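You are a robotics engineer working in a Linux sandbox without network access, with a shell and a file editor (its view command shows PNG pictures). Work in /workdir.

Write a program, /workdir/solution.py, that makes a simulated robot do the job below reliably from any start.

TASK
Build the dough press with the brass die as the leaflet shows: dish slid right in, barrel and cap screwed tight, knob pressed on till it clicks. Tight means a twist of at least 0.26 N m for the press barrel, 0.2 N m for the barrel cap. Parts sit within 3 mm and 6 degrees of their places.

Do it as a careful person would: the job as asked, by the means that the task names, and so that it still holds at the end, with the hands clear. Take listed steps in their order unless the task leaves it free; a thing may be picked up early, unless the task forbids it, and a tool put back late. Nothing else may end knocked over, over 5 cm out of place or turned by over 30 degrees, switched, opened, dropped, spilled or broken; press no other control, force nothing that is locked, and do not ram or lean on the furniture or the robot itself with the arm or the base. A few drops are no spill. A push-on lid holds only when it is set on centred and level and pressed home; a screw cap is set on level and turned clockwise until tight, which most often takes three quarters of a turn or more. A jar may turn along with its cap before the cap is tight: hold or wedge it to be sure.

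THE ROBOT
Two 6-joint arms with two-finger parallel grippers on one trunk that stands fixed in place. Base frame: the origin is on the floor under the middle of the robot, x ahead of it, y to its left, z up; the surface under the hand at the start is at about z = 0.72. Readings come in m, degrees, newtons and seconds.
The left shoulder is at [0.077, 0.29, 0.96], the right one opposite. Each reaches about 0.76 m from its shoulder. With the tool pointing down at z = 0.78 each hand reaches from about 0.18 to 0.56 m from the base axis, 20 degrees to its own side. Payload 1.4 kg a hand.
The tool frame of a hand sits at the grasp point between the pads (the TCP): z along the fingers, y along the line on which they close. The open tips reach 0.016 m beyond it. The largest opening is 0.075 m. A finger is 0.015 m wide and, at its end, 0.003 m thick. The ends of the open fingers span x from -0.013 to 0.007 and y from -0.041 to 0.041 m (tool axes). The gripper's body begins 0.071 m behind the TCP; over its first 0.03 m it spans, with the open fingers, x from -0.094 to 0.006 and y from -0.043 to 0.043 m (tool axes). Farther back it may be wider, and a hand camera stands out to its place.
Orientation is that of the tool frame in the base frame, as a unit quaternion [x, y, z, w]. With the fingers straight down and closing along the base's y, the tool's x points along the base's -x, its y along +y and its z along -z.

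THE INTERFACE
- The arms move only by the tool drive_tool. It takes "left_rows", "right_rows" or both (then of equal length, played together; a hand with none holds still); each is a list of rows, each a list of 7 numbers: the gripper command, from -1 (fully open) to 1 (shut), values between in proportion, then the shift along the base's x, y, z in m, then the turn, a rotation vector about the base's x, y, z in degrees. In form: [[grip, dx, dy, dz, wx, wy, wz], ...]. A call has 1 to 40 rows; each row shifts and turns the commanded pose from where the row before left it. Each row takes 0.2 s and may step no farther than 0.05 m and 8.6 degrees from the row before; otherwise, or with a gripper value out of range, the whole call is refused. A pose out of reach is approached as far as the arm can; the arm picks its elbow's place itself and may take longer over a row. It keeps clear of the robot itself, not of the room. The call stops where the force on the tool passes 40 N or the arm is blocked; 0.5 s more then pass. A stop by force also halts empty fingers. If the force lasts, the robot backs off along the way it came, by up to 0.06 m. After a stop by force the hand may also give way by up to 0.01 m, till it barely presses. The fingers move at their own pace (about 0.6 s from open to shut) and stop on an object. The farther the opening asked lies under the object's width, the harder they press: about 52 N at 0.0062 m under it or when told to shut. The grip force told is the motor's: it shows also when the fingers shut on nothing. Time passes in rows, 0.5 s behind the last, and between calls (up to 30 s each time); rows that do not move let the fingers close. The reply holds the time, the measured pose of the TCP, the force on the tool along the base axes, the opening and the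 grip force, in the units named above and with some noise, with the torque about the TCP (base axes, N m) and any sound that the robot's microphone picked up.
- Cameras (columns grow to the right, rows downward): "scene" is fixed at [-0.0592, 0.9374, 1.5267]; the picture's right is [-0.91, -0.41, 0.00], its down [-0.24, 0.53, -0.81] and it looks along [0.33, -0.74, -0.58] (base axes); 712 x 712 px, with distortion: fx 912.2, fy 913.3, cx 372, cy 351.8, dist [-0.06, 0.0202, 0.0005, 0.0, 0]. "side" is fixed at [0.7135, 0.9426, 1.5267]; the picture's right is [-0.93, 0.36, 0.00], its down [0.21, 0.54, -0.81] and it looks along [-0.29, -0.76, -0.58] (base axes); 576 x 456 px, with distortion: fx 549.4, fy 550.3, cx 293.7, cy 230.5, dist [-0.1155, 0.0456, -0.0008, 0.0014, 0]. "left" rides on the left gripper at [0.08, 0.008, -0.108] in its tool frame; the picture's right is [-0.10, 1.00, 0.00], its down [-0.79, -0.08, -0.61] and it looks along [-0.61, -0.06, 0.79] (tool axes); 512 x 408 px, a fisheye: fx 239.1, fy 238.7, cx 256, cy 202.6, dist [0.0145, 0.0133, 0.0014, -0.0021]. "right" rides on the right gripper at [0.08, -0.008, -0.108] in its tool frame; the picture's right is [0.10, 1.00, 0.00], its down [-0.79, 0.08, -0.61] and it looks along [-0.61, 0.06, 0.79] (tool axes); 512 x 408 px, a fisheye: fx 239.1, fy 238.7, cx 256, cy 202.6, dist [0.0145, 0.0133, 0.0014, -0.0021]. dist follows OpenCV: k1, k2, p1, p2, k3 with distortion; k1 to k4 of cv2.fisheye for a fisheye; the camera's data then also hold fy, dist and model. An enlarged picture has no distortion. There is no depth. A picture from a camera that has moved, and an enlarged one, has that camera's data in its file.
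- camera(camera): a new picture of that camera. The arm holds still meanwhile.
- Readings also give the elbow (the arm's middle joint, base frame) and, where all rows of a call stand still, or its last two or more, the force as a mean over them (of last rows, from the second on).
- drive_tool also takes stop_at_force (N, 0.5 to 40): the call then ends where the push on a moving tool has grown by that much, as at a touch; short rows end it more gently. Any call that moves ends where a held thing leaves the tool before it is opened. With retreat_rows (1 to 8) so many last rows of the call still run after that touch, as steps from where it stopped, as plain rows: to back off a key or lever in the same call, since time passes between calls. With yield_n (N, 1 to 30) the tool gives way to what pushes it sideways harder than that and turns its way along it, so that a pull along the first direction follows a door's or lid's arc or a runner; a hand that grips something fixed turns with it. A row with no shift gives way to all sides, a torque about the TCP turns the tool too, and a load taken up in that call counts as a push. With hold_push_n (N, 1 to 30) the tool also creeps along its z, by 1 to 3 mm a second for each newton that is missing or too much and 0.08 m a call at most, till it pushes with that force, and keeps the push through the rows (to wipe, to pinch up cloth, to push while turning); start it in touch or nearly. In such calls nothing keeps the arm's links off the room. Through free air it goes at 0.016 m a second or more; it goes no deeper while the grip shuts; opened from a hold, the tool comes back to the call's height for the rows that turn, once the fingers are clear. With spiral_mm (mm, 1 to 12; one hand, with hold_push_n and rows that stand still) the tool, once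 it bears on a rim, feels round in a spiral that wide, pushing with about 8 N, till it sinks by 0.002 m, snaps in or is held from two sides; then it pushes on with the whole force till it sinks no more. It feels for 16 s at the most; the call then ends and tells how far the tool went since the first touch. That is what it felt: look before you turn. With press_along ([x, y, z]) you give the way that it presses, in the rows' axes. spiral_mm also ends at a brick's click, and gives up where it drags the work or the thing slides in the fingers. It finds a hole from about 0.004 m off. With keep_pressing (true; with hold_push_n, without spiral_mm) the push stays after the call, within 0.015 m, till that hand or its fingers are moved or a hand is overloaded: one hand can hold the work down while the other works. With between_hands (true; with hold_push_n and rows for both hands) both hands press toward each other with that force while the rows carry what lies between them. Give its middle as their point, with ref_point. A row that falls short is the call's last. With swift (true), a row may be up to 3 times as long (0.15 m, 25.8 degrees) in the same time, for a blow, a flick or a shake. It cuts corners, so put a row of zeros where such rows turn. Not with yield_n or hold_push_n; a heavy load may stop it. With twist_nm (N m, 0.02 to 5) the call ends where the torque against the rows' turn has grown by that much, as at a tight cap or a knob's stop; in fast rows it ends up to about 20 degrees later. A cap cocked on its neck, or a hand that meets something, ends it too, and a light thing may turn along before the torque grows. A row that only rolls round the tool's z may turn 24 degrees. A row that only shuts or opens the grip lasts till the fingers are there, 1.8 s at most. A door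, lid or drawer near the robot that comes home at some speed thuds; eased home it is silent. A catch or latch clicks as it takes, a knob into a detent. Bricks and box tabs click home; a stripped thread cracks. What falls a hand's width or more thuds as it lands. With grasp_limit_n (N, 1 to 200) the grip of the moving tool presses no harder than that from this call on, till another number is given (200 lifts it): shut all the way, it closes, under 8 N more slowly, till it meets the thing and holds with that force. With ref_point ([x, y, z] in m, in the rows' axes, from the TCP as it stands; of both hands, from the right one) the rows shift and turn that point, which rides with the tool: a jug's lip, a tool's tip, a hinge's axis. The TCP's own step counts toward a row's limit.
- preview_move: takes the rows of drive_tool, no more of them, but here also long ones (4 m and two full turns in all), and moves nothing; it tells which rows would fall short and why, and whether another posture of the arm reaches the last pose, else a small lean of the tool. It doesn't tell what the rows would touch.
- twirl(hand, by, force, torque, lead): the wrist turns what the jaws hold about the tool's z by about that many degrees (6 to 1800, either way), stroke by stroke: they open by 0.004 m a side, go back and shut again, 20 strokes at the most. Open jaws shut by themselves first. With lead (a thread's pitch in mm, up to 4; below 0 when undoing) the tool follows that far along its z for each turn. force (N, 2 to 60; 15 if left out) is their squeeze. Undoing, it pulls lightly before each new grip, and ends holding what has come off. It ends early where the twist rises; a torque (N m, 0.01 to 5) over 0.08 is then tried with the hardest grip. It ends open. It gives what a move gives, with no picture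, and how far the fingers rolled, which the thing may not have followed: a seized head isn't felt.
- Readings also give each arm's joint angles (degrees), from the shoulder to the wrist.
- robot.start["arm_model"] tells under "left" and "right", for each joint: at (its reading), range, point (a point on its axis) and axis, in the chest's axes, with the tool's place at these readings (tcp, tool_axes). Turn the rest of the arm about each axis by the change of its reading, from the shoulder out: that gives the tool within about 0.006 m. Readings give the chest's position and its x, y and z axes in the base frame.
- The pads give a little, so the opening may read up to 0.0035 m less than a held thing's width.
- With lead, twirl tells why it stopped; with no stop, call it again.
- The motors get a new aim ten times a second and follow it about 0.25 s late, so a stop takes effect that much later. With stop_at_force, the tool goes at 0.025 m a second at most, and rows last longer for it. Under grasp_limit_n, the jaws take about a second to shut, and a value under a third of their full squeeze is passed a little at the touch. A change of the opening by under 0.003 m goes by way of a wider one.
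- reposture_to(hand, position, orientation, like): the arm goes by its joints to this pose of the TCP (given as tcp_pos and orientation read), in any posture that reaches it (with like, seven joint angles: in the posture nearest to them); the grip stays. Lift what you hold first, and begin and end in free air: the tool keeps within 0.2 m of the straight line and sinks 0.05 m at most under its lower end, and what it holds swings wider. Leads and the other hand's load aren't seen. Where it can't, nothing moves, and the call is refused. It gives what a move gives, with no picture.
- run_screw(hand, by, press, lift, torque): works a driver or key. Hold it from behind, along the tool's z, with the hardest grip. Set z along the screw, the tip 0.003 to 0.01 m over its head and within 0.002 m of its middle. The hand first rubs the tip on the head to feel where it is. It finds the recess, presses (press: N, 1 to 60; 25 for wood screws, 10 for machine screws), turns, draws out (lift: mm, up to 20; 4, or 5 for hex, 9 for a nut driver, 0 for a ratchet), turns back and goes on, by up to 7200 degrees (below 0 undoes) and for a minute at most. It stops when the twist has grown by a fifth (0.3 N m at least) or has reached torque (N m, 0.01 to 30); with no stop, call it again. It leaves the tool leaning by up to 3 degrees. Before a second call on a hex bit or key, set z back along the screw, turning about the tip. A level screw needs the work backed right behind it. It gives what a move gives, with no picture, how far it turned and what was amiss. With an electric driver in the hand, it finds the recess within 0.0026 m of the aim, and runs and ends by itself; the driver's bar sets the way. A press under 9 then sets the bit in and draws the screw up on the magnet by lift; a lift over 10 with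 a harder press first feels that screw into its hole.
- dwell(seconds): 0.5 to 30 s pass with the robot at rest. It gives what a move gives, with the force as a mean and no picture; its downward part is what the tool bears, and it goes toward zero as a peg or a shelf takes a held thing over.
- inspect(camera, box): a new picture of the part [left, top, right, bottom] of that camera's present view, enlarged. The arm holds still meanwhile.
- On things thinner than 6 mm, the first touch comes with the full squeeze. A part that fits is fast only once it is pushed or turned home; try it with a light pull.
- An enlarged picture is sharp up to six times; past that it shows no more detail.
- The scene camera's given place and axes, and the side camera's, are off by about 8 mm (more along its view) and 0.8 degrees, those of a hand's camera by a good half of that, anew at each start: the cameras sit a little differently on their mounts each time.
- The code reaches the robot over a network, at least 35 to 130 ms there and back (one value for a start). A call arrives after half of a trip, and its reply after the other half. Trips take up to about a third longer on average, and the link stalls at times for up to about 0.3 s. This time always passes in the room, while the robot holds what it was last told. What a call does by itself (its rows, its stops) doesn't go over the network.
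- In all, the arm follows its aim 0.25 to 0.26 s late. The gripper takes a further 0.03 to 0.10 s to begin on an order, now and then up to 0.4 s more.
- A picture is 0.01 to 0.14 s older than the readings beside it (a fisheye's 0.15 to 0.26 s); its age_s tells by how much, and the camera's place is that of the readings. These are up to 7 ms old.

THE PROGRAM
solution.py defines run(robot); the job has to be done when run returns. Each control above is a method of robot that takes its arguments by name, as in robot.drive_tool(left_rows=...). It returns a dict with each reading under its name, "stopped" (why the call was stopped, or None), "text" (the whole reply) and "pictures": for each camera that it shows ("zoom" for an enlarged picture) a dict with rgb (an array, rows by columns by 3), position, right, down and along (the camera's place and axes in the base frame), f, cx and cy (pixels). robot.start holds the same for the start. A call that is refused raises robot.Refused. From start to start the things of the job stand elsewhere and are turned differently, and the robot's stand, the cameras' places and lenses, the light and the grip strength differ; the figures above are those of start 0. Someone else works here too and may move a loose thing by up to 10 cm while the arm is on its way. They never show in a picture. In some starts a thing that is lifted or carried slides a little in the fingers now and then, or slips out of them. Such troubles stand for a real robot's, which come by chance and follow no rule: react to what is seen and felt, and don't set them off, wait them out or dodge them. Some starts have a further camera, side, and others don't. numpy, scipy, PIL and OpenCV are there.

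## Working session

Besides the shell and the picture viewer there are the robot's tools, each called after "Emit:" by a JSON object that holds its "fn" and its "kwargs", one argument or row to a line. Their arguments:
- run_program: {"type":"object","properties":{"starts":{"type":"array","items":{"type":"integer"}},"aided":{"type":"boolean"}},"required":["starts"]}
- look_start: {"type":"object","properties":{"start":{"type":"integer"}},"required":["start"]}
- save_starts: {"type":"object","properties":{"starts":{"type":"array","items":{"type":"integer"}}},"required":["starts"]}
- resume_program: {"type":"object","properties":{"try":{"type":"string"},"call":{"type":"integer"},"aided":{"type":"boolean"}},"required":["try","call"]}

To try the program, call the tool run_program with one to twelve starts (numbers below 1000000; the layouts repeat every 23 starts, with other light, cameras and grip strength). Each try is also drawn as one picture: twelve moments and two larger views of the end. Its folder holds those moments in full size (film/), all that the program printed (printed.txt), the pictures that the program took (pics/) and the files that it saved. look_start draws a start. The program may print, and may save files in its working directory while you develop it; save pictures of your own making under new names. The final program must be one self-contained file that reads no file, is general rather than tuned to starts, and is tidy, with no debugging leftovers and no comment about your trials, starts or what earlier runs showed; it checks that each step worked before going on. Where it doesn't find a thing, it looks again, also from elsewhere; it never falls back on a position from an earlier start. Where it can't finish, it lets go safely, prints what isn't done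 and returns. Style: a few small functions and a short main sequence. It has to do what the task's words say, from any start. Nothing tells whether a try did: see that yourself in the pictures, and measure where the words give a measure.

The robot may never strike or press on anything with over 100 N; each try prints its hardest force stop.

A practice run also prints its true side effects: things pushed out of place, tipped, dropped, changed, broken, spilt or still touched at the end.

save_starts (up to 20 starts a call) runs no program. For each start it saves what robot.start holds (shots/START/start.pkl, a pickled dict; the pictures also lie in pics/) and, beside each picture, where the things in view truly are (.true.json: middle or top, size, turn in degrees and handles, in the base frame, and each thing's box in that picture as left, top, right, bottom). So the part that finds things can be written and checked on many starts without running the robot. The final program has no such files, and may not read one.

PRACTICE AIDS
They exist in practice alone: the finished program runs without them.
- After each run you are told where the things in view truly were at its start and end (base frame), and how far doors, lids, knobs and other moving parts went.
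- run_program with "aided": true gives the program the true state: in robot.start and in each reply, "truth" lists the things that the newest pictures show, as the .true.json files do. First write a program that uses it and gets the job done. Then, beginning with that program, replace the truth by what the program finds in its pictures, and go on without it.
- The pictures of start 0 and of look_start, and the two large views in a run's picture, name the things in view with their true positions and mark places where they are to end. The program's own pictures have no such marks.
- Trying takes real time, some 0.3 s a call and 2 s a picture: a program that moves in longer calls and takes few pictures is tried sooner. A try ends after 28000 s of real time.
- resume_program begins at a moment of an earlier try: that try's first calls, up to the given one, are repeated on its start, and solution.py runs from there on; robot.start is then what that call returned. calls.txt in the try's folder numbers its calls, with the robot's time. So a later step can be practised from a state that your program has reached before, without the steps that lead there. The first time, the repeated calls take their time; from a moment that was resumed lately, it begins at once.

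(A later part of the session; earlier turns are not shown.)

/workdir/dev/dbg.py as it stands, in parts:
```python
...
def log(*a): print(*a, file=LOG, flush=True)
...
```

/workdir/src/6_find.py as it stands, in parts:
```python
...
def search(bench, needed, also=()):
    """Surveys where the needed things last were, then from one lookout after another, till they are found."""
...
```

Emit:
{"fn": "run_program", "kwargs": {
  "starts": [1,4,6,11,17,19,22,13],
  "aided": true
}}

```text
start 1: the program ran to its end; ended at 917 s after 526 calls; force stops 0; side effects: none; picture: runs/020_start1/film.png
truly, at the start (base frame, m): press stand middle [0.489, 0.026, 0.762], turned 85.0 degrees; catch dish middle [0.495, -0.3, 0.729], turned -77.0 degrees; stick die middle [0.432, 0.138, 0.726], turned -20.0 degrees; press gasket middle [0.508, 0.229, 0.734], turned -96.0 degrees; press plunger middle [0.42, -0.09, 0.787], turned -95.0 degrees; press barrel middle [0.527, 0.142, 0.774], turned -97.0 degrees; barrel cap middle [0.445, -0.176, 0.728], turned -77.0 degrees; palm knob middle [0.687, 0.228, 0.732], turned 150.0 degrees; noodle die middle [0.44, 0.295, 0.726], turned -90.0 degrees; blue tray left inner wall middle [0.52, -0.438, 0.721], turned to 0.0 degrees (shut 90.0, open 0.0); blue tray left front ear middle [0.431, -0.491, 0.721], turned to 0.0 degrees (shut 90.0, open 0.0); blue tray left wall top middle [0.52, -0.465, 0.721], turned to 0.0 degrees (shut 90.0, open 0.0); gasket rest middle [0.508, 0.229, 0.726], turned -96.0 degrees; blue tray left outer wall middle [0.52, -0.493, 0.721], turned to 0.0 degrees (shut 90.0, open 0.0); leaflet middle [0.755, -0.087, 0.853], turned -78.0 degrees
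truly, at the end (base frame, m): press stand middle [0.489, 0.026, 0.762], turned 85.0 degrees; catch dish middle [0.503, 0.025, 0.741], turned 84.0 degrees; stick die middle [0.485, 0.027, 0.808], turned -50.0 degrees; press gasket middle [0.484, 0.027, 0.807], turned -129.0 degrees; press plunger middle [0.484, 0.027, 0.881], turned -87.0 degrees; press barrel middle [0.484, 0.026, 0.85], turned -121.0 degrees; barrel cap middle [0.484, 0.026, 0.902], turned -58.0 degrees; palm knob middle [0.484, 0.027, 0.951], turned 135.0 degrees; noodle die middle [0.44, 0.295, 0.726], turned -90.0 degrees; blue tray left front ear middle [0.431, -0.491, 0.721], turned to 0.0 degrees (shut 90.0, open 0.0); blue tray left inner wall middle [0.52, -0.438, 0.721], turned to 0.0 degrees (shut 90.0, open 0.0); blue tray left wall top middle [0.52, -0.465, 0.721], turned to 0.0 degrees (shut 90.0, open 0.0); blue tray left outer wall middle [0.52, -0.493, 0.721], turned to 0.0 degrees (shut 90.0, open 0.0); gasket rest middle [0.508, 0.229, 0.726], turned -96.0 degrees; blue tray front wall middle [0.429, -0.62, 0.721], turned to 0.0 degrees (shut 90.0, open 0.0); blue tray middle [0.52, -0.62, 0.721], turned -90.0 degrees
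truly, parts that move: blue tray left inner wall turns from 90 (shut) to 0 (open) degrees: 0 at the start, 0 to 0 on the way, 0 at the end; blue tray left front ear turns from 90 (shut) to 0 (open) degrees: 0 at the start, 0 to 0 on the way, 0 at the end; blue tray left wall top turns from 90 (shut) to 0 (open) degrees: 0 at the start, 0 to 0 on the way, 0 at the end; blue tray left outer wall turns from 90 (shut) to 0 (open) degrees: 0 at the start, 0 to 0 on the way, 0 at the end; blue tray front wall turns from 90 (shut) to 0 (open) degrees: 0 at the start, 0 to 0 on the way, 0 at the end; blue tray left back ear turns from 90 (shut) to 0 (open) degrees: 0 at the start, 0 to 0 on the way, 0 at the end

start 4: the program ran to its end; ended at 987 s after 545 calls; force stops 0; side effects: none; picture: runs/020_start4/film.png
truly, at the start (base frame, m): press stand middle [0.56, -0.03, 0.762], turned -90.0 degrees; catch dish middle [0.578, -0.276, 0.729], turned 124.0 degrees; stick die middle [0.475, 0.088, 0.726], turned -36.0 degrees; press gasket middle [0.564, 0.192, 0.734], turned -84.0 degrees; press plunger middle [0.465, -0.36, 0.787], turned -109.0 degrees; press barrel middle [0.633, 0.093, 0.774], turned -59.0 degrees; barrel cap middle [0.469, -0.158, 0.728], turned -71.0 degrees; palm knob middle [0.556, 0.289, 0.732], turned -92.0 degrees; noodle die middle [0.49, 0.245, 0.726], turned -90.0 degrees; gasket rest middle [0.564, 0.192, 0.726], turned -84.0 degrees
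truly, at the end (base frame, m): press stand middle [0.56, -0.03, 0.762], turned -90.0 degrees; catch dish middle [0.546, -0.03, 0.741], turned 90.0 degrees; stick die middle [0.565, -0.03, 0.808], turned -55.0 degrees; press gasket middle [0.565, -0.03, 0.807], turned -125.0 degrees; press plunger middle [0.565, -0.03, 0.881], turned -74.0 degrees; press barrel middle [0.565, -0.03, 0.85], turned -85.0 degrees; barrel cap middle [0.565, -0.03, 0.902], turned -65.0 degrees; palm knob middle [0.565, -0.03, 0.951], turned -125.0 degrees; noodle die middle [0.49, 0.245, 0.726], turned -90.0 degrees; blue tray left front ear middle [0.481, -0.541, 0.721], turned to 0.0 degrees (shut 90.0, open 0.0); blue tray left inner wall middle [0.57, -0.488, 0.721], turned to 0.0 degrees (shut 90.0, open 0.0); blue tray left wall top middle [0.57, -0.515, 0.721], turned to 0.0 degrees (shut 90.0, open 0.0); gasket rest middle [0.564, 0.192, 0.726], turned -84.0 degrees; blue tray left outer wall middle [0.57, -0.543, 0.721], turned to 0.0 degrees (shut 90.0, open 0.0); blue tray front wall middle [0.479, -0.67, 0.721], turned to 0.0 degrees (shut 90.0, open 0.0)
truly, parts that move: blue tray left front ear turns from 90 (shut) to 0 (open) degrees: 0 at the start, 0 to 0 on the way, 0 at the end; blue tray left inner wall turns from 90 (shut) to 0 (open) degrees: 0 at the start, 0 to 0 on the way, 0 at the end; blue tray left wall top turns from 90 (shut) to 0 (open) degrees: 0 at the start, 0 to 0 on the way, 0 at the end; blue tray left outer wall turns from 90 (shut) to 0 (open) degrees: 0 at the start, 0 to 0 on the way, 0 at the end; blue tray front wall turns from 90 (shut) to 0 (open) degrees: 0 at the start, 0 to 0 on the way, 0 at the end; blue tray left back ear turns from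 90 (shut) to 0 (open) degrees: 0 at the start, 0 to 0 on the way, 0 at the end

start 6: the program ran to its end; ended at 1032 s after 618 calls; force stops 0; side effects: none; picture: runs/020_start6/film.png
truly, at the start (base frame, m): press stand middle [0.43, 0.005, 0.762], turned 18.0 degrees; catch dish middle [0.504, -0.294, 0.729], turned -6.0 degrees; stick die middle [0.385, 0.152, 0.726], turned -158.0 degrees; press gasket middle [0.455, 0.241, 0.734], turned -90.0 degrees; press plunger middle [0.522, -0.152, 0.787], turned 52.0 degrees; press barrel middle [0.53, 0.155, 0.774], turned 38.0 degrees; barrel cap middle [0.404, -0.188, 0.728], turned -93.0 degrees; palm knob middle [0.685, 0.246, 0.732], turned 47.0 degrees; noodle die middle [0.39, 0.295, 0.726], turned -90.0 degrees; blue tray left inner wall middle [0.47, -0.438, 0.721], turned to 0.0 degrees (shut 90.0, open 0.0); gasket rest middle [0.455, 0.241, 0.726], turned -90.0 degrees; blue tray left wall top middle [0.47, -0.465, 0.721], turned to 0.0 degrees (shut 90.0, open 0.0); blue tray left front ear middle [0.381, -0.491, 0.721], turned to 0.0 degrees (shut 90.0, open 0.0); leaflet middle [0.708, -0.069, 0.853], turned -93.0 degrees; blue tray left outer wall middle [0.47, -0.493, 0.721], turned to 0.0 degrees (shut 90.0, open 0.0); egg middle [0.757, -0.153, 1.076], turned 17.0 degrees
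truly, at the end (base frame, m): press stand middle [0.43, 0.005, 0.762], turned 18.0 degrees; catch dish middle [0.434, -0.008, 0.741], turned 17.0 degrees; stick die middle [0.428, 0.01, 0.808], turned -172.0 degrees; press gasket middle [0.428, 0.01, 0.807], turned -130.0 degrees; press plunger middle [0.428, 0.01, 0.881], turned 74.0 degrees; press barrel middle [0.428, 0.01, 0.85], turned 6.0 degrees; barrel cap middle [0.428, 0.01, 0.902], turned -75.0 degrees; palm knob middle [0.428, 0.01, 0.951], turned -2.0 degrees; blue tray left front ear middle [0.381, -0.491, 0.721], turned to 0.0 degrees (shut 90.0, open 0.0); noodle die middle [0.39, 0.295, 0.726], turned -90.0 degrees; blue tray left inner wall middle [0.47, -0.438, 0.721], turned to 0.0 degrees (shut 90.0, open 0.0); blue tray left wall top middle [0.47, -0.465, 0.721], turned to 0.0 degrees (shut 90.0, open 0.0); blue tray left outer wall middle [0.47, -0.493, 0.721], turned to 0.0 degrees (shut 90.0, open 0.0); gasket rest middle [0.455, 0.241, 0.726], turned -90.0 degrees; blue tray front wall middle [0.379, -0.62, 0.721], turned to 0.0 degrees (shut 90.0, open 0.0); blue tray left back ear middle [0.559, -0.491, 0.721], turned to 0.0 degrees (shut 90.0, open 0.0)
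truly, parts that move: blue tray left inner wall turns from 90 (shut) to 0 (open) degrees: 0 at the start, 0 to 0 on the way, 0 at the end; blue tray left wall top turns from 90 (shut) to 0 (open) degrees: 0 at the start, 0 to 0 on the way, 0 at the end; blue tray left front ear turns from 90 (shut) to 0 (open) degrees: 0 at the start, 0 to 0 on the way, 0 at the end; blue tray left outer wall turns from 90 (shut) to 0 (open) degrees: 0 at the start, 0 to 0 on the way, 0 at the end; blue tray front wall turns from 90 (shut) to 0 (open) degrees: 0 at the start, 0 to 0 on the way, 0 at the end; blue tray left back ear turns from 90 (shut) to 0 (open) degrees: 0 at the start, 0 to 0 on the way, 0 at the end; blue tray back wall turns from 90 (shut) to 0 (open) degrees: 0 at the start, 0 to 0 on the way, 0 at the end

start 11: the program ran to its end; ended at 988 s after 551 calls; force stops 0; side effects: none; picture: runs/020_start11/film.png
truly, at the start (base frame, m): press stand middle [0.583, 0.02, 0.762], turned -94.0 degrees; catch dish middle [0.519, -0.274, 0.729], turned -106.0 degrees; stick die middle [0.488, 0.143, 0.726], turned -77.0 degrees; press gasket middle [0.477, 0.214, 0.734], turned -72.0 degrees; press plunger middle [0.436, -0.129, 0.787], turned -4.0 degrees; press barrel middle [0.596, 0.161, 0.774], turned 176.0 degrees; barrel cap middle [0.522, -0.153, 0.728], turned 129.0 degrees; palm knob middle [0.654, 0.265, 0.732], turned -153.0 degrees; noodle die middle [0.49, 0.295, 0.726], turned -90.0 degrees; gasket rest middle [0.477, 0.214, 0.726], turned -72.0 degrees
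truly, at the end (base frame, m): press stand middle [0.511, 0.029, 0.762], turned -93.0 degrees; catch dish middle [0.497, 0.031, 0.741], turned -93.0 degrees; stick die middle [0.516, 0.029, 0.808], turned -88.0 degrees; press gasket middle [0.516, 0.029, 0.807], turned -113.0 degrees; press plunger middle [0.515, 0.029, 0.881], turned 6.0 degrees; press barrel middle [0.516, 0.029, 0.85], turned 147.0 degrees; barrel cap middle [0.516, 0.029, 0.902], turned 144.0 degrees; palm knob middle [0.515, 0.029, 0.951], turned -179.0 degrees; blue tray left front ear middle [0.481, -0.491, 0.721], turned to 0.0 degrees (shut 90.0, open 0.0); noodle die middle [0.49, 0.295, 0.726], turned -90.0 degrees; gasket rest middle [0.477, 0.214, 0.726], turned -72.0 degrees; blue tray left inner wall middle [0.57, -0.438, 0.721], turned to 0.0 degrees (shut 90.0, open 0.0); blue tray left wall top middle [0.57, -0.465, 0.721], turned to 0.0 degrees (shut 90.0, open 0.0); blue tray left outer wall middle [0.57, -0.492, 0.721], turned to 0.0 degrees (shut 90.0, open 0.0); blue tray front wall middle [0.48, -0.62, 0.721], turned to 0.0 degrees (shut 90.0, open 0.0); blue tray middle [0.57, -0.62, 0.721], turned -90.0 degrees
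truly, parts that move: blue tray left front ear turns from 90 (shut) to 0 (open) degrees: 0 at the start, 0 to 0 on the way, 0 at the end; blue tray left inner wall turns from 90 (shut) to 0 (open) degrees: 0 at the start, 0 to 0 on the way, 0 at the end; blue tray left wall top turns from 90 (shut) to 0 (open) degrees: 0 at the start, 0 to 0 on the way, 0 at the end; blue tray left outer wall turns from 90 (shut) to 0 (open) degrees: 0 at the start, 0 to 0 on the way, 0 at the end; blue tray front wall turns from 90 (shut) to 0 (open) degrees: 0 at the start, 0 to 0 on the way, 0 at the end; blue tray left back ear turns from 90 (shut) to 0 (open) degrees: 0 at the start, 0 to 0 on the way, 0 at the end

start 17: the program ran to its end; ended at 838 s after 479 calls; force stops 0; side effects: none; picture: runs/020_start17/film.png
truly, at the start (base frame, m): press stand middle [0.376, -0.011, 0.762], turned 103.0 degrees; catch dish middle [0.339, -0.331, 0.729], turned -162.0 degrees; stick die middle [0.281, 0.127, 0.726], turned -177.0 degrees; press gasket middle [0.323, 0.219, 0.734], turned -92.0 degrees; press plunger middle [0.38, -0.179, 0.787], turned 80.0 degrees; press barrel middle [0.387, 0.119, 0.774], turned -84.0 degrees; barrel cap middle [0.299, -0.2, 0.728], turned -166.0 degrees; palm knob middle [0.414, 0.248, 0.732], turned -9.0 degrees; gasket rest middle [0.323, 0.219, 0.726], turned -92.0 degrees; egg middle [0.657, -0.153, 1.076], turned 17.0 degrees; noodle die middle [0.29, 0.295, 0.726], turned -90.0 degrees; side plate middle [0.665, -0.15, 1.06], turned 90.0 degrees; blue tray left inner wall middle [0.37, -0.438, 0.721], turned to 0.0 degrees (shut 90.0, open 0.0); blue tray left wall top middle [0.37, -0.465, 0.721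], turned to 0.0 degrees (shut 90.0, open 0.0); leaflet middle [0.597, -0.051, 0.853], turned -87.0 degrees; blue tray left front ear middle [0.281, -0.491, 0.721], turned to 0.0 degrees (shut 90.0, open 0.0)
truly, at the end (base frame, m): press stand middle [0.376, -0.011, 0.762], turned 103.0 degrees; catch dish middle [0.39, -0.008, 0.741], turned -78.0 degrees; stick die middle [0.371, -0.012, 0.808], turned -155.0 degrees; press gasket middle [0.371, -0.012, 0.807], turned -124.0 degrees; press plunger middle [0.371, -0.012, 0.881], turned 102.0 degrees; press barrel middle [0.371, -0.012, 0.85], turned -111.0 degrees; barrel cap middle [0.371, -0.012, 0.902], turned -158.0 degrees; palm knob middle [0.371, -0.012, 0.951], turned -45.0 degrees; noodle die middle [0.29, 0.295, 0.726], turned -90.0 degrees; blue tray left inner wall middle [0.37, -0.438, 0.721], turned to 0.0 degrees (shut 90.0, open 0.0); blue tray left front ear middle [0.281, -0.491, 0.721], turned to 0.0 degrees (shut 90.0, open 0.0); blue tray left wall top middle [0.37, -0.465, 0.721], turned to 0.0 degrees (shut 90.0, open 0.0); blue tray left outer wall middle [0.37, -0.493, 0.721], turned to 0.0 degrees (shut 90.0, open 0.0); gasket rest middle [0.323, 0.219, 0.726], turned -92.0 degrees; blue tray left back ear middle [0.459, -0.491, 0.721], turned to 0.0 degrees (shut 90.0, open 0.0); blue tray front wall middle [0.279, -0.62, 0.721], turned to 0.0 degrees (shut 90.0, open 0.0)
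truly, parts that move: blue tray left inner wall turns from 90 (shut) to 0 (open) degrees: 0 at the start, 0 to 0 on the way, 0 at the end; blue tray left wall top turns from 90 (shut) to 0 (open) degrees: 0 at the start, 0 to 0 on the way, 0 at the end; blue tray left front ear turns from 90 (shut) to 0 (open) degrees: 0 at the start, 0 to 0 on the way, 0 at the end; blue tray left outer wall turns from 90 (shut) to 0 (open) degrees: 0 at the start, 0 to 0 on the way, 0 at the end; blue tray left back ear turns from 90 (shut) to 0 (open) degrees: 0 at the start, 0 to 0 on the way, 0 at the end; blue tray front wall turns from 90 (shut) to 0 (open) degrees: 0 at the start, 0 to 0 on the way, 0 at the end

start 19: the program ran to its end; ended at 935 s after 532 calls; force stops 0; side effects: none; picture: runs/020_start19/film.png
truly, at the start (base frame, m): press stand middle [0.478, -0.017, 0.762], turned -88.0 degrees; catch dish middle [0.576, -0.314, 0.729], turned -151.0 degrees; stick die middle [0.52, 0.205, 0.726], turned -102.0 degrees; press gasket middle [0.422, 0.18, 0.734], turned -92.0 degrees; press plunger middle [0.538, -0.164, 0.787], turned 100.0 degrees; press barrel middle [0.586, 0.121, 0.774], turned -150.0 degrees; barrel cap middle [0.452, -0.162, 0.728], turned 10.0 degrees; palm knob middle [0.576, 0.314, 0.732], turned 15.0 degrees; gasket rest middle [0.422, 0.18, 0.726], turned -92.0 degrees; noodle die middle [0.44, 0.295, 0.726], turned -90.0 degrees
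truly, at the end (base frame, m): press stand middle [0.478, -0.016, 0.762], turned -89.0 degrees; catch dish middle [0.464, -0.016, 0.741], turned -89.0 degrees; stick die middle [0.484, -0.016, 0.808], turned -128.0 degrees; press gasket middle [0.484, -0.016, 0.807], turned -116.0 degrees; press plunger middle [0.483, -0.016, 0.881], turned 118.0 degrees; press barrel middle [0.483, -0.016, 0.85], turned -176.0 degrees; barrel cap middle [0.483, -0.016, 0.902], turned 21.0 degrees; palm knob middle [0.483, -0.016, 0.951], turned -23.0 degrees; blue tray left front ear middle [0.431, -0.491, 0.721], turned to 0.0 degrees (shut 90.0, open 0.0); noodle die middle [0.44, 0.295, 0.726], turned -90.0 degrees; blue tray left inner wall middle [0.52, -0.438, 0.721], turned to 0.0 degrees (shut 90.0, open 0.0); blue tray left wall top middle [0.52, -0.465, 0.721], turned to 0.0 degrees (shut 90.0, open 0.0); gasket rest middle [0.422, 0.18, 0.726], turned -92.0 degrees; blue tray left outer wall middle [0.52, -0.493, 0.721], turned to 0.0 degrees (shut 90.0, open 0.0); blue tray front wall middle [0.429, -0.62, 0.721], turned to 0.0 degrees (shut 90.0, open 0.0); blue tray middle [0.52, -0.62, 0.721], turned -90.0 degrees
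truly, parts that move: blue tray left front ear turns from 90 (shut) to 0 (open) degrees: 0 at the start, 0 to 0 on the way, 0 at the end; blue tray left inner wall turns from 90 (shut) to 0 (open) degrees: 0 at the start, 0 to 0 on the way, 0 at the end; blue tray left wall top turns from 90 (shut) to 0 (open) degrees: 0 at the start, 0 to 0 on the way, 0 at the end; blue tray left outer wall turns from 90 (shut) to 0 (open) degrees: 0 at the start, 0 to 0 on the way, 0 at the end; blue tray front wall turns from 90 (shut) to 0 (open) degrees: 0 at the start, 0 to 0 on the way, 0 at the end; blue tray left back ear turns from 90 (shut) to 0 (open) degrees: 0 at the start, 0 to 0 on the way, 0 at the end

start 22: the program ran to its end; ended at 926 s after 533 calls; force stops 0; side effects: none; picture: runs/020_start22/film.png
truly, at the start (base frame, m): press stand middle [0.472, 0.006, 0.762], turned -78.0 degrees; catch dish middle [0.425, -0.34, 0.729], turned 83.0 degrees; stick die middle [0.353, 0.133, 0.726], turned -128.0 degrees; press gasket middle [0.49, 0.273, 0.734], turned -61.0 degrees; press plunger middle [0.435, -0.153, 0.787], turned 28.0 degrees; press barrel middle [0.552, 0.167, 0.774], turned -111.0 degrees; barrel cap middle [0.35, -0.176, 0.728], turned 116.0 degrees; palm knob middle [0.654, 0.251, 0.732], turned -149.0 degrees; noodle die middle [0.39, 0.295, 0.726], turned -90.0 degrees; gasket rest middle [0.49, 0.273, 0.726], turned -61.0 degrees; blue tray left inner wall middle [0.47, -0.438, 0.721], turned to 0.0 degrees (shut 90.0, open 0.0); blue tray left front ear middle [0.381, -0.491, 0.721], turned to 0.0 degrees (shut 90.0, open 0.0)
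truly, at the end (base frame, m): press stand middle [0.472, 0.006, 0.762], turned -78.0 degrees; catch dish middle [0.459, 0.004, 0.741], turned -78.0 degrees; stick die middle [0.477, 0.008, 0.808], turned -134.0 degrees; press gasket middle [0.477, 0.007, 0.807], turned -124.0 degrees; press plunger middle [0.477, 0.008, 0.881], turned 43.0 degrees; press barrel middle [0.477, 0.007, 0.85], turned -143.0 degrees; barrel cap middle [0.477, 0.007, 0.902], turned 117.0 degrees; palm knob middle [0.477, 0.008, 0.951], turned -180.0 degrees; noodle die middle [0.39, 0.295, 0.726], turned -90.0 degrees; blue tray left front ear middle [0.381, -0.491, 0.721], turned to 0.0 degrees (shut 90.0, open 0.0); blue tray left inner wall middle [0.47, -0.438, 0.721], turned to 0.0 degrees (shut 90.0, open 0.0); blue tray left wall top middle [0.47, -0.465, 0.721], turned to 0.0 degrees (shut 90.0, open 0.0); blue tray left outer wall middle [0.47, -0.493, 0.721], turned to 0.0 degrees (shut 90.0, open 0.0); gasket rest middle [0.49, 0.273, 0.726], turned -61.0 degrees; blue tray front wall middle [0.379, -0.62, 0.721], turned to 0.0 degrees (shut 90.0, open 0.0); blue tray left back ear middle [0.559, -0.491, 0.721], turned to 0.0 degrees (shut 90.0, open 0.0)
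truly, parts that move: blue tray left inner wall turns from 90 (shut) to 0 (open) degrees: 0 at the start, 0 to 0 on the way, 0 at the end; blue tray left front ear turns from 90 (shut) to 0 (open) degrees: 0 at the start, 0 to 0 on the way, 0 at the end; blue tray left wall top turns from 90 (shut) to 0 (open) degrees: 0 at the start, 0 to 0 on the way, 0 at the end; blue tray left outer wall turns from 90 (shut) to 0 (open) degrees: 0 at the start, 0 to 0 on the way, 0 at the end; blue tray front wall turns from 90 (shut) to 0 (open) degrees: 0 at the start, 0 to 0 on the way, 0 at the end; blue tray left back ear turns from 90 (shut) to 0 (open) degrees: 0 at the start, 0 to 0 on the way, 0 at the end; blue tray back wall turns from 90 (shut) to 0 (open) degrees: 0 at the start, 0 to 0 on the way, 0 at the end

start 13: the program ran to its end; ended at 603 s after 356 calls; force stops 0; side effects: none; picture: runs/020_start13/film.png
truly, at the start (base frame, m): press stand middle [0.477, 0.119, 0.762], turned -97.0 degrees; catch dish middle [0.515, -0.193, 0.729], turned -60.0 degrees; stick die middle [0.374, 0.232, 0.726], turned -123.0 degrees; press gasket middle [0.394, 0.327, 0.734], turned -95.0 degrees; press plunger middle [0.55, -0.012, 0.787], turned 99.0 degrees; press barrel middle [0.502, 0.266, 0.774], turned 126.0 degrees; barrel cap middle [0.416, -0.068, 0.728], turned 159.0 degrees; palm knob middle [0.557, 0.398, 0.732], turned 121.0 degrees; gasket rest middle [0.394, 0.327, 0.726], turned -95.0 degrees; blue tray left inner wall middle [0.47, -0.338, 0.721], turned to 0.0 degrees (shut 90.0, open 0.0); blue tray left front ear middle [0.381, -0.391, 0.721], turned to 0.0 degrees (shut 90.0, open 0.0); blue tray left wall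 top middle [0.47, -0.365, 0.721], turned to 0.0 degrees (shut 90.0, open 0.0); noodle die middle [0.39, 0.395, 0.726], turned -90.0 degrees; blue tray left outer wall middle [0.47, -0.393, 0.721], turned to 0.0 degrees (shut 90.0, open 0.0); blue tray left back ear middle [0.559, -0.391, 0.721], turned to 0.0 degrees (shut 90.0, open 0.0)
truly, at the end (base frame, m): press stand middle [0.477, 0.119, 0.762], turned -96.0 degrees; catch dish middle [0.464, 0.121, 0.741], turned 83.0 degrees; stick die middle [0.483, 0.118, 0.808], turned -134.0 degrees; press gasket middle [0.482, 0.118, 0.807], turned -113.0 degrees; press plunger middle [0.594, 0.067, 0.732], turned 165.0 degrees; press barrel middle [0.482, 0.118, 0.85], turned 96.0 degrees; barrel cap middle [0.416, -0.068, 0.728], turned 159.0 degrees; palm knob middle [0.557, 0.398, 0.732], turned 121.0 degrees; blue tray left front ear middle [0.381, -0.391, 0.721], turned to 0.0 degrees (shut 90.0, open 0.0); gasket rest middle [0.394, 0.327, 0.726], turned -95.0 degrees; noodle die middle [0.39, 0.395, 0.726], turned -90.0 degrees; blue tray front wall middle [0.379, -0.52, 0.721], turned to 0.0 degrees (shut 90.0, open 0.0); blue tray left outer wall middle [0.47, -0.393, 0.721], turned to 0.0 degrees (shut 90.0, open 0.0); blue tray left wall top middle [0.47, -0.365, 0.721], turned to 0.0 degrees (shut 90.0, open 0.0); blue tray left inner wall middle [0.47, -0.338, 0.721], turned to 0.0 degrees (shut 90.0, open 0.0); blue tray middle [0.47, -0.52, 0.721], turned -90.0 degrees
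truly, parts that move: blue tray left inner wall turns from 90 (shut) to 0 (open) degrees: 0 at the start, 0 to 0 on the way, 0 at the end; blue tray left front ear turns from 90 (shut) to 0 (open) degrees: 0 at the start, 0 to 0 on the way, 0 at the end; blue tray left wall top turns from 90 (shut) to 0 (open) degrees: 0 at the start, 0 to 0 on the way, 0 at the end; blue tray left outer wall turns from 90 (shut) to 0 (open) degrees: 0 at the start, 0 to 0 on the way, 0 at the end; blue tray left back ear turns from 90 (shut) to 0 (open) degrees: 0 at the start, 0 to 0 on the way, 0 at the end; blue tray front wall turns from 90 (shut) to 0 (open) degrees: 0 at the start, 0 to 0 on the way, 0 at the end
Stopped: no hand can get at the plunger. Not fitted: plunger, cap, knob.
```

```bash
cd /workdir; for s in 1 4 6 11 17 19 22 13; do echo "--- $s"; grep -E "TROUBLE|SLID|MOVED|left the tool|Traceback" runs/020_start$s/log.txt | cut -c1-200 | head -24; done
```

```text
--- 1
   SLID dish [ 3.  1. -7. -2.  1. -1.]
TROUBLE the dish does not lie in its place
--- 4
   MOVED die [0.475, 0.088, 0.726] -36.0 @ 103 -> [0.504, 0.138, 0.726] -41.0 tilt 0 @ 104
TROUBLE the die is not where it was
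   SLID cap [ 4.  0.  3. -1. -2.  1.]
--- 6
TROUBLE the die does not lie in its place
TROUBLE the die does not lie in its place
TROUBLE the die is not between the fingers
#419 664.3 r n20  p [399.1, -185.8, 948.0] F [0.3, 0.0, 0.4] T [-0.04, 0.03, -0.01] gap 0.1 37.1 STOP stopped in row 8 (right hand): the held thing left the tool; the commanded pose is now the measure
TROUBLE the cap is not between the fingers
TROUBLE the knob does not sit in the fingers as it should
--- 11
   MOVED stand [0.583, 0.02, 0.762] -94.0 @ 27 -> [0.511, 0.028, 0.762] -92.0 tilt 0 @ 28
TROUBLE the right arm could not be calibrated
   SLID dish [ 0. -1. -5.  1.  1.  0.]
   SLID barrel [ 1. -0.  4.  0. -1. -0.]
--- 17
   SLID dish [ -4.   1.  16.  -0. -13.   1.]
--- 19
   SLID gasket [ 3. -0.  6.  1.  2. -0.]
#359 603.8 r n6  p [446.1, -162.4, 764.5] F [-0.1, -0.9, 0.4] T [0.04, 0.01, -0.02] gap 6.6 0.0 STOP stopped in row 6 (right hand): the held thing left the tool; the commanded pose is now the measured
TROUBLE the cap is not between the fingers
--- 22
--- 13
TROUBLE the dish does not go between the rails
   MOVED plunger [0.55, -0.012, 0.787] 99.0 @ 85 -> [0.589, 0.066, 0.733] 165.0 tilt 96 @ 86
   MOVED plunger [0.591, 0.066, 0.733] 164.0 @ 91 -> [0.594, 0.067, 0.732] 165.0 tilt 96 @ 92
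TROUBLE the dish has been moved
TROUBLE the plunger is not where it was
TROUBLE no hand can get at the plunger
TROUBLE no hand can get at the plunger
TROUBLE no hand can get at the plunger
TROUBLE no hand can get at the plunger
TROUBLE no hand can get at the plunger
```

View /workdir/runs/020_start13/film.png

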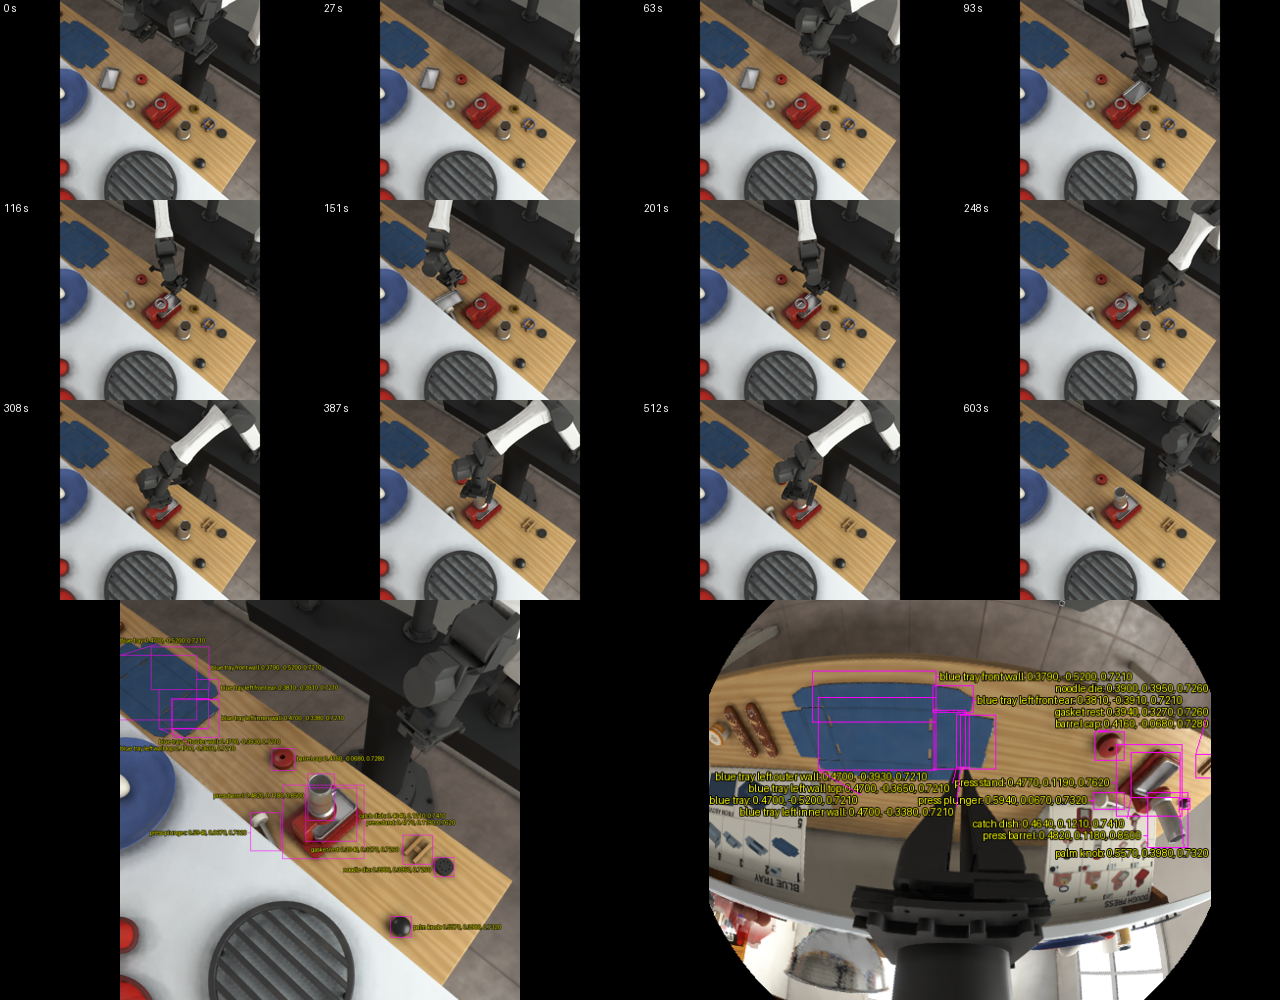

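```bash
cd /workdir && cat dev/sq.py | head -30; n=$(grep -n "== slide_dish" runs/020_start13/log.txt | head -1 | cut -d: -f1); sed -n "$((n-14)),$((n+72))p" runs/020_start13/log.txt | cut -c1-170
```

```text
import sys,re
# sq.py run [from-text>... [max lines]] [-v]
a=sys.argv[1:]; verbose='-v' in a; a=[x for x in a if x!='-v']
out=[]
for l in open(f'/workdir/runs/{a[0]}/log.txt'):
    l=re.sub(r'head pan,tilt: \[.*?\]','',l).rstrip()
    m=re.match(r'\s+TRUE (\w+) \[(.*?)\] yaw (\S+) tilt (\S+) \[(.*?)\]',l)
    if m: out[-1]+=f" |{m[1][:3]} {[round(float(x)*1e3) for x in m[2].split(',')]} y{float(m[3]):.0f} t{m[4]}".replace(', ',','); continue
    if l.startswith('keys'): continue
    if l.startswith('#'):
        if not verbose and not re.search('STOP|heard|push|spiral|reach',l): continue
        l=re.sub(r'\.\d(?=[,\]] ?[-\dF])','',l,count=3).replace(', ',',').replace("'",'').replace(',press_along: [0,0,-1]','').replace('the commanded pose is now the measured one','').replace('stopped in ','')[:190]
        l=re.sub(r'^(#\d+) \S+',r'\1',l); l=re.sub(r'STOP row (\d+) \(\w+ hand\): the torque.*',r'TQ\1',l)
    l=re.sub(r'(?<=\S) +',' ',l).replace('[ ','[').replace(' ]',']').replace(' fit ',' ').replace(' share ',' ').replace('np.float64',''); l=re.sub(r' at \[.*?\]','',l).strip()
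    l=re.sub(r'(\d)\.(?=[ \]])',r'\1',l); l=re.sub(r'-0(?=[ \]])','0',l); l=re.sub(r'(\.\d\d)\d+',r'\1',l)
    if l.startswith('height'):
        if verbose: out[-1]+=' h'+l[7:].replace(' lateral ','')
    elif l.startswith(('cost','->','worst','LOWERED')) and out: out[-1]+='; '+l.replace('LOWERED ','L')
    elif l.startswith('MOVED') and not verbose: pass
    elif l.startswith('pic') and not verbose:
        l=re.sub(r' moved \[.*?\]','',l) if ' err ' in l else re.sub(r'moved \[(\S+ \S+ \S+).*?\]',r'm[\1]',l)
        out[-1]+=' <'+l[4:].replace(' 0.',' .').replace(' err ',' e')+'>'
    else: out.append(l)
i=0
if len(a)>1:
    for key in a[1].split('>'):
        i=next((k for k,l in enumerate(out) if k>i and key in l),i)
print('\n'.join(out[i:i+(int(a[2]) if len(a)>2 else 60)]))
== plan_dish
   cost dish 2.7
   -> ('right', array([ 20., -61.,  28.]), 'lean 25', (0, -0.095, 0.02))
== take dish
#49 71.2 l n8  p [279.5, 393.0, 967.0] F [-0.2, -1.0, -0.8] T [0.01, -0.03, 0.03] gap 3.6 0.0  
#50 75.3 r n16  p [559.0, -141.5, 801.4] F [-1.6, -0.7, 0.3] T [0.02, -0.01, 0.03] gap 23.9 0.0  
   pic 32 fit dish share 0.85 moved [-0.7  4.1 -1.1 -0.5  0.3  0.8] at [ 511.7 -207.5  718.9] err [-7.9 -2.1 -1.1]
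#52 77.9 r n7  p [560.1, -142.8, 763.7] F [-1.2, -0.7, 0.1] T [-0.01, 0.05, -0.01] gap 23.9 0.0  
   pic 33 fit dish share 0.87 moved [ 0.5 -0.8  0.7 -0.4  0.6 -0. ] at [ 512.1 -208.3  719.6] err [-7.4 -2.9 -0.4]
#54 79.8 r n4  p [561.2, -145.0, 747.5] F [-2.0, -0.1, -0.6] T [0.01, 0.0, -0.05] gap 23.9 0.0  
#55 81.0 r n3  p [562.0, -145.7, 746.9] F [-0.2, 0.0, 0.4] T [0.03, 0.02, -0.02] gap 23.9 0.0  
#56 82.1 r n3  p [562.2, -146.0, 747.8] F [-2.1, -0.9, 0.0] T [-0.01, -0.01, 0.03] gap 23.9 0.0  
#57 83.9 r n3 {'grasp_limit_n': 50} p [562.0, -146.2, 747.3] F [1.2, 1.6, 0.6] T [-0.02, 0.02, -0.03] gap 1.9 57.2  
#58 85.6 r n6  p [558.3, -148.3, 765.1] F [-0.4, -0.6, -1.6] T [0.03, -0.06, 0.01] gap 1.9 57.3  
== slide_dish (0, -0.095, 0.02)
#59 93.4 r n31  p [304.4, 119.5, 787.3] F [-0.1, -2.0, -2.1] T [-0.02, 0.08, 0.01] gap 2.3 57.1  
   pic 34 fit dish share 0.88 moved [ 0.2 -0.1  0.8  0.3  0.1  0.2] at [374.7 116.3 756.8] err [-2.8  4.6  7.8]
   pic 34 fit press share 0.75 moved [-1.9  2.5  3.3  0.5  0.3  0.2] at [484.5 108.5 735.3] 
#61 95.6 r n3  p [301.3, 124.3, 786.1] F [-0.7, -1.4, -0.9] T [-0.01, 0.11, 0.04] gap 2.3 57.1  
#62 98.5 r n12  p [378.4, 117.8, 782.7] F [-1.2, -1.7, -0.1] T [-0.02, 0.08, -0.02] gap 2.3 56.9  
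#63 99.7 r n3  p [378.9, 117.4, 781.6] F [-0.4, -1.1, -0.5] T [-0.05, 0.06, -0.06] gap 2.3 57.4  
   pic 35 fit dish share 0.81 moved [-0.2 -0.5  0.3 -0.2  0.4  0.2] at [449.1 113.4 752.9] err [ 1.5 -1.7  1.6]
   pic 35 fit press share 0.78 moved [ 1.6 -1.9 -0.6  0.2  0.2 -0.3] at [486.2 106.6 734.7] 
#65 101.9 r n3  p [379.9, 116.2, 769.8] F [0.8, 1.4, -1.2] T [-0.05, 0.08, -0.01] gap 2.0 56.9  
#66 103.1 r n3  p [380.2, 118.0, 775.2] F [1.3, 1.4, -1.8] T [-0.03, 0.08, 0.0] gap 2.1 56.7  
#67 104.2 r n3  p [380.6, 119.7, 775.3] F [0.6, 1.2, -1.7] T [-0.03, 0.09, 0.0] gap 2.1 57.2  
#68 105.4 r n3  p [380.8, 119.6, 775.8] F [0.3, 0.3, -1.4] T [-0.03, 0.05, -0.03] gap 2.1 56.9  
#69 106.5 r n3  p [382.4, 120.0, 776.0] F [0.4, 1.7, -0.9] T [-0.03, 0.08, 0.03] gap 2.1 57.0  
   height 15.5 lateral [1.7 0.5 0. ] s [ 6.  5. 10.]
#70 107.7 r n3  p [382.9, 120.9, 775.5] F [-0.4, 0.7, -0.6] T [-0.06, 0.09, 0.0] gap 2.1 57.0  
   height 15.4 lateral [2.4 1.4 0. ] s [4. 4. 6.]
#71 108.8 r n3  p [381.1, 119.5, 771.2] F [0.9, 0.5, -0.9] T [-0.04, 0.06, 0.0] gap 2.1 57.1  
   height 11.1 lateral [0.5 0.  0. ] s [5. 4. 7.]
#72 110.0 r n3  p [381.6, 120.3, 769.5] F [0.2, -0.4, -0.9] T [-0.04, 0.08, 0.04] gap 2.1 57.1  
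   height 9.6 lateral [1.  0.9 0. ] s [4. 3. 4.]
#73 111.2 r n3  p [382.1, 121.0, 767.2] F [0.0, 1.5, 0.0] T [-0.06, 0.1, -0.02] gap 2.1 56.7  
   height 7.6 lateral [1.7 1.6 0. ] s [3. 2. 2.]
#74 112.3 r n3  p [383.4, 122.4, 767.2] F [0.2, 0.3, 1.3] T [-0.12, 0.07, 0.0] gap 2.1 56.7  
   height 8.2 lateral [3.2 3.  0. ] s [ 0. -0. -2.]
#75 113.5 r n3  p [384.3, 123.5, 766.9] F [0.7, 0.9, 1.6] T [-0.11, 0.1, 0.02] gap 1.8 57.0  
   height 8.3 lateral [4.2 4.4 0. ] s [-1. -2. -5.]
#76 115.0 r n5  p [385.4, 123.4, 774.0] F [-1.4, -1.6, -0.3] T [-0.02, 0.08, -0.02] gap 1.8 56.8  
   height 14.3 lateral [5.  3.9 0. ] s [5. 4. 4.]
   LOWERED 8.3
#77 116.2 r n3  p [384.6, 120.1, 770.8] F [0.4, 0.3, -1.0] T [-0.06, 0.1, -0.03] gap 2.4 56.7  
   height 8.7 lateral [-0.5  0.1 -3.6] s [5. 3. 7.]
#78 117.3 r n3  p [382.8, 114.4, 767.2] F [0.7, 1.3, -1.2] T [-0.03, 0.13, -0.02] gap 2.4 56.8  
   height 2.5 lateral [-1.8  0.3 -7.8] s [ 7.  5. 13.]
#79 118.5 r n3  p [382.8, 111.5, 768.1] F [1.4, 1.1, -2.1] T [-0.02, 0.08, -0.04] gap 2.4 56.9  
   height -0.1 lateral [-1.6  0.2 -6.8] s [ 7.  4. 12.]
#80 119.7 r n3  p [382.9, 110.0, 770.5] F [0.9, 1.6, -1.7] T [-0.06, 0.09, 0.03] gap 2.4 57.4  
   height -0.9 lateral [-1.5  0.2 -4.1] s [ 6.  1. 11.]
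#81 120.8 r n3  p [383.8, 107.6, 774.3] F [1.4, 1.5, -0.7] T [0.03, 0.05, -0.01] gap 2.4 57.0  
   height -2.9 lateral [-0.4  0.1 -0.1] s [ 6. -0.  9.]
#82 122.0 r n3  p [383.5, 101.7, 774.2] F [1.5, 2.3, -1.0] T [0.0, 0.09, 0.03] gap 2.4 57.4  
   height -9.0 lateral [-0.1  0.  -0.4] s [6. 2. 9.]
#83 123.1 r n3  p [382.6, 96.4, 773.6] F [3.4, 3.8, -2.8] T [0.01, 0.09, -0.01] gap 1.9 57.0  
   height -14.8 lateral [-0.4  0.1 -1.1] s [ 6.  3. 10.]
#84 124.3 r n3  p [382.1, 96.7, 772.8] F [1.1, 1.5, -0.6] T [-0.07, 0.05, 0.0] gap 1.9 56.5  
   height -14.6 lateral [-0.9  0.1 -1.9] s [6. 3. 8.]
   LOWERED -14.8
TROUBLE the dish does not go between the rails
== clear_hands
#85 127.8 r n15  p [303.8, 124.0, 781.2] F [0.4, 1.1, -1.9] T [-0.01, 0.09, 0.0] gap 2.0 57.1  
== set_down
   cost table 1.2
   MOVED plunger [0.55, -0.012, 0.787] 99.0 @ 85 -> [0.589, 0.066, 0.733] 165.0 tilt 96 @ 86
#86 134.0 r n22  p [493.5, -17.5, 784.6] F [-0.7, 0.3, 0.2] T [-0.01, -0.01, 0.01] gap 2.1 56.7  
#87 135.3 r n4  p [494.6, -19.2, 781.5] F [-0.4, 0.2, 2.4] T [0.05, -0.16, 0.01] gap 2.0 56.9  
   height 37.9 lateral [9.4 8.1 0. ] s [-9. -8. -6.]
#88 136.5 r n3  p [495.4, -19.4, 780.1] F [1.0, 1.0, 2.1] T [0.04, -0.2, -0.01] gap 2.0 57.0  
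   height 37.0 lateral [10.4  7.9  0. ] s [-11.  -9.  -9.]
#89 137.6 r n3  p [496.4, -20.2, 779.6] F [1.2, -0.1, 2.3] T [0.06, -0.14, -0.03] gap 2.0 56.4  
   height 36.8 lateral [11.4  7.1  0. ] s [-12.  -8. -12.]
#90 138.8 r n3  p [497.2, -19.8, 779.3] F [-0.7, 0.2, 2.4] T [0.05, -0.1, -0.04] gap 2.0 57.3  
   height 36.7 lateral [12.3  7.5  0. ] s [-12.  -8. -16.]
#91 140.1 r n4  p [499.2, -19.9, 780.9] F [-2.0, -0.6, 1.7] T [0.03, -0.11, -0.03] gap 2.0 57.1  
   height 37.0 lateral [14.  7.  0.] s [-7. -4. -9.]
   LOWERED 36.7
   MOVED plunger [0.591, 0.066, 0.733] 164.0 @ 91 -> [0.594, 0.067, 0.732] 165.0 tilt 96 @ 92
#92 141.3 r n2  p [493.2, -23.5, 772.5] F [-1.7, -0.6, 0.7] T [0.0, -0.05, 0.01] gap 16.1 0.0  
#93 143.7 r n9  p [488.4, -36.3, 814.1] F [-0.3, 0.2, -0.2] T [-0.02, 0.0, -0.01] gap 16.1 0.0  
#94 147.4 r n16  p [487.3, -45.7, 923.3] F [-0.8, 1.0, -1.2] T [-0.03, -0.02, -0.01] gap 16.1 0.1  
== plan_dish
   cost dish 5.0
   -> ('right', array([ 21., -61.,  28.]), 'lean 30', (0, -0.095, 0.02))
== take dish
```

```bash
cd /workdir && cat > dev/dishlog.py <<'E'
import sys,re
for r in sys.argv[1:]:
    on=False; s=''
    for l in open(f'/workdir/runs/{r}/log.txt'):
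        if l.startswith('== slide_dish'): on=True; s+=f'\n{r}: '; continue
        if l.startswith(('== plan_round','== clear_hands','CHECKPOINT dish')): on=False
        if not on: continue
        m=re.match(r'\s+height (\S+) lateral \[(.*?)\]',l)
        if m: s+=m[1]+' '
        elif 'LOWERED' in l: s+='| '
        elif 'fit dish' in l: s+='<%s e%s> '%(re.search(r'share (\S+)',l)[1],re.sub(r'\s+',' ',l.split('err')[-1].strip()))
        elif 'TRUE dish' in l: s+=' TRUE '+re.sub(r'@.*','',l.strip()[10:])
        elif 'TROUBLE' in l or '->' in l and 'MOVED' not in l: s+=l.strip()+' '
    print(s)
E
python3 dev/dishlog.py 020_start{1,4,6,11,17,19,22,13}
```

```text
020_start1: <0.56 e[-5. 15.1 -0.5]> <0.57 e[-3.7 17.1 -3.1]> <0.82 e[-2.8 11. 2.7]> 14.5 13.6 12.5 7.6 7.4 6.4 6.1 6.2 7.5 | 6.8 5.3 4.4 4.0 3.0 2.2 2.3 | 7.2 7.0 6.8 7.2 | 21.4 20.7 16.5 13.1 8.0 6.7 1.8 -0.2 0.3 0.2 0.2 0.5 |  TRUE [0.504, 0.023, 0.749] yaw 82.0 tilt 3 [0.737, 0.762] <0.86 e[-0.6 -1.1 0. ]> -> inf TROUBLE the dish does not lie in its place 

020_start4: <0.80 e[-0.5 -5.3 5.4]> <0.82 e[-0.9 -2.1 3.8]> 14.2 14.5 12.0 7.1 7.4 7.7 8.1 9.8 | 5.8 2.2 -0.1 -0.6 -0.8 -0.0 | 2.3 2.2 2.0 2.3 | 15.1 12.3 7.4 4.2 1.6 1.5 1.4 1.3 1.9 |  TRUE [0.546, -0.031, 0.743] yaw 91.0 tilt 1 [0.732, 0.753] <0.81 e[-0.3 2.1 -0.4]> -> 0.1 

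020_start6: <0.70 e[-3.6 1.8 2.5]> <0.88 e[-1.5 -1.8 2. ]> 16.5 15.0 10.6 7.2 7.5 7.4 6.8 10.4 | 9.7 6.5 -0.7 -1.6 -1.7 -1.9 -2.0 | 1.8 1.6 1.3 1.7 | 15.4 14.2 9.4 6.0 1.8 -0.9 -1.2 -1.3 -1.3 -0.3 |  TRUE [0.434, -0.008, 0.741] yaw 17.0 tilt 0 [0.732, 0.75] <0.83 e[-1.2 0.9 0.7]> -> 0.3 

020_start11: <0.78 e[-1.4 3.4 5. ]> <0.81 e[-2.3 -2.7 2.5]> 15.8 11.7 7.4 6.4 6.2 6.0 7.7 | 3.6 0.5 -0.7 -1.3 -1.5 -0.7 | 2.1 2.0 1.8 2.1 | 15.9 13.2 10.5 6.4 3.2 2.1 2.0 2.3 2.8 |  TRUE [0.497, 0.03, 0.742] yaw -92.0 tilt 1 [0.732, 0.751] <0.93 e[ 1. -1. 0.4]> -> -1.0 

020_start17: <0.75 e[-0.9 -1.1 4.4]> <0.56 e[ 0.6 -0.2 4.1]> <0.62 e[ 8.7 2.3 -9.3]> 12.1 11.0 7.5 4.7 0.9 0.7 0.5 0.3 3.9 | 5.6 1.7 0.1 -0.7 -0.8 0.1 | 0.3 -0.6 -3.3 -4.5 -4.8 -5.3 -4.1 | 20.1 19.7 17.2 13.4 9.4 4.6 4.1 3.8 4.0 4.4 |  TRUE [0.39, -0.008, 0.748] yaw -78.0 tilt 6 [0.732, 0.764] <0.81 e[-1.7 -1. 0.1]> -> -0.5 

020_start19: <0.90 e[-2.3 1.4 4.3]> <0.91 e[ 0.1 -2.1 1.4]> 11.4 8.1 6.4 4.8 4.4 4.4 4.3 5.4 | 2.5 -0.9 -1.6 -1.9 -1.6 | 0.5 0.5 0.1 0.6 | 17.2 14.3 10.3 6.9 3.3 1.4 0.8 1.0 1.2 2.3 |  TRUE [0.465, -0.016, 0.741] yaw -88.0 tilt 0 [0.732, 0.75] <0.90 e[ 1.5 0.1 -1.8]> -> -1.7 

020_start22: <0.90 e[-1.7 1.6 3.9]> <0.89 e[ 0.5 -3.4 2.1]> 16.4 14.2 8.4 6.4 4.8 4.0 3.9 3.8 6.1 | 1.1 -0.7 -1.1 -1.3 -1.2 | 0.9 0.5 -0.1 0.0 | 16.8 12.2 8.4 3.6 1.2 1.3 1.3 1.2 1.0 |  TRUE [0.459, 0.004, 0.741] yaw -78.0 tilt 0 [0.732, 0.75] <0.92 e[-0.3 -1.2 1.9]> -> 1.7 

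020_start13: <0.88 e[-2.8 4.6 7.8]> <0.81 e[ 1.5 -1.7 1.6]> 15.5 15.4 11.1 9.6 7.6 8.2 8.3 14.3 | 8.7 2.5 -0.1 -0.9 -2.9 -9.0 -14.8 -14.6 | TROUBLE the dish does not go between the rails 
020_start13: <0.84 e[-0.1 1.9 2.6]> <0.84 e[-1. 1.6 1.2]> 16.8 16.4 12.7 8.6 6.8 6.5 6.6 6.2 7.4 | 8.8 3.8 -0.2 -0.4 -1.1 -0.9 | 7.3 7.0 2.0 1.8 1.9 2.2 | 12.3 11.4 9.4 4.1 1.5 0.5 0.3 0.2 1.7 |  TRUE [0.464, 0.121, 0.741] yaw 83.0 tilt 0 [0.732, 0.75] <0.83 e[-1.2 -1.8 2. ]> -> 2.0 
```

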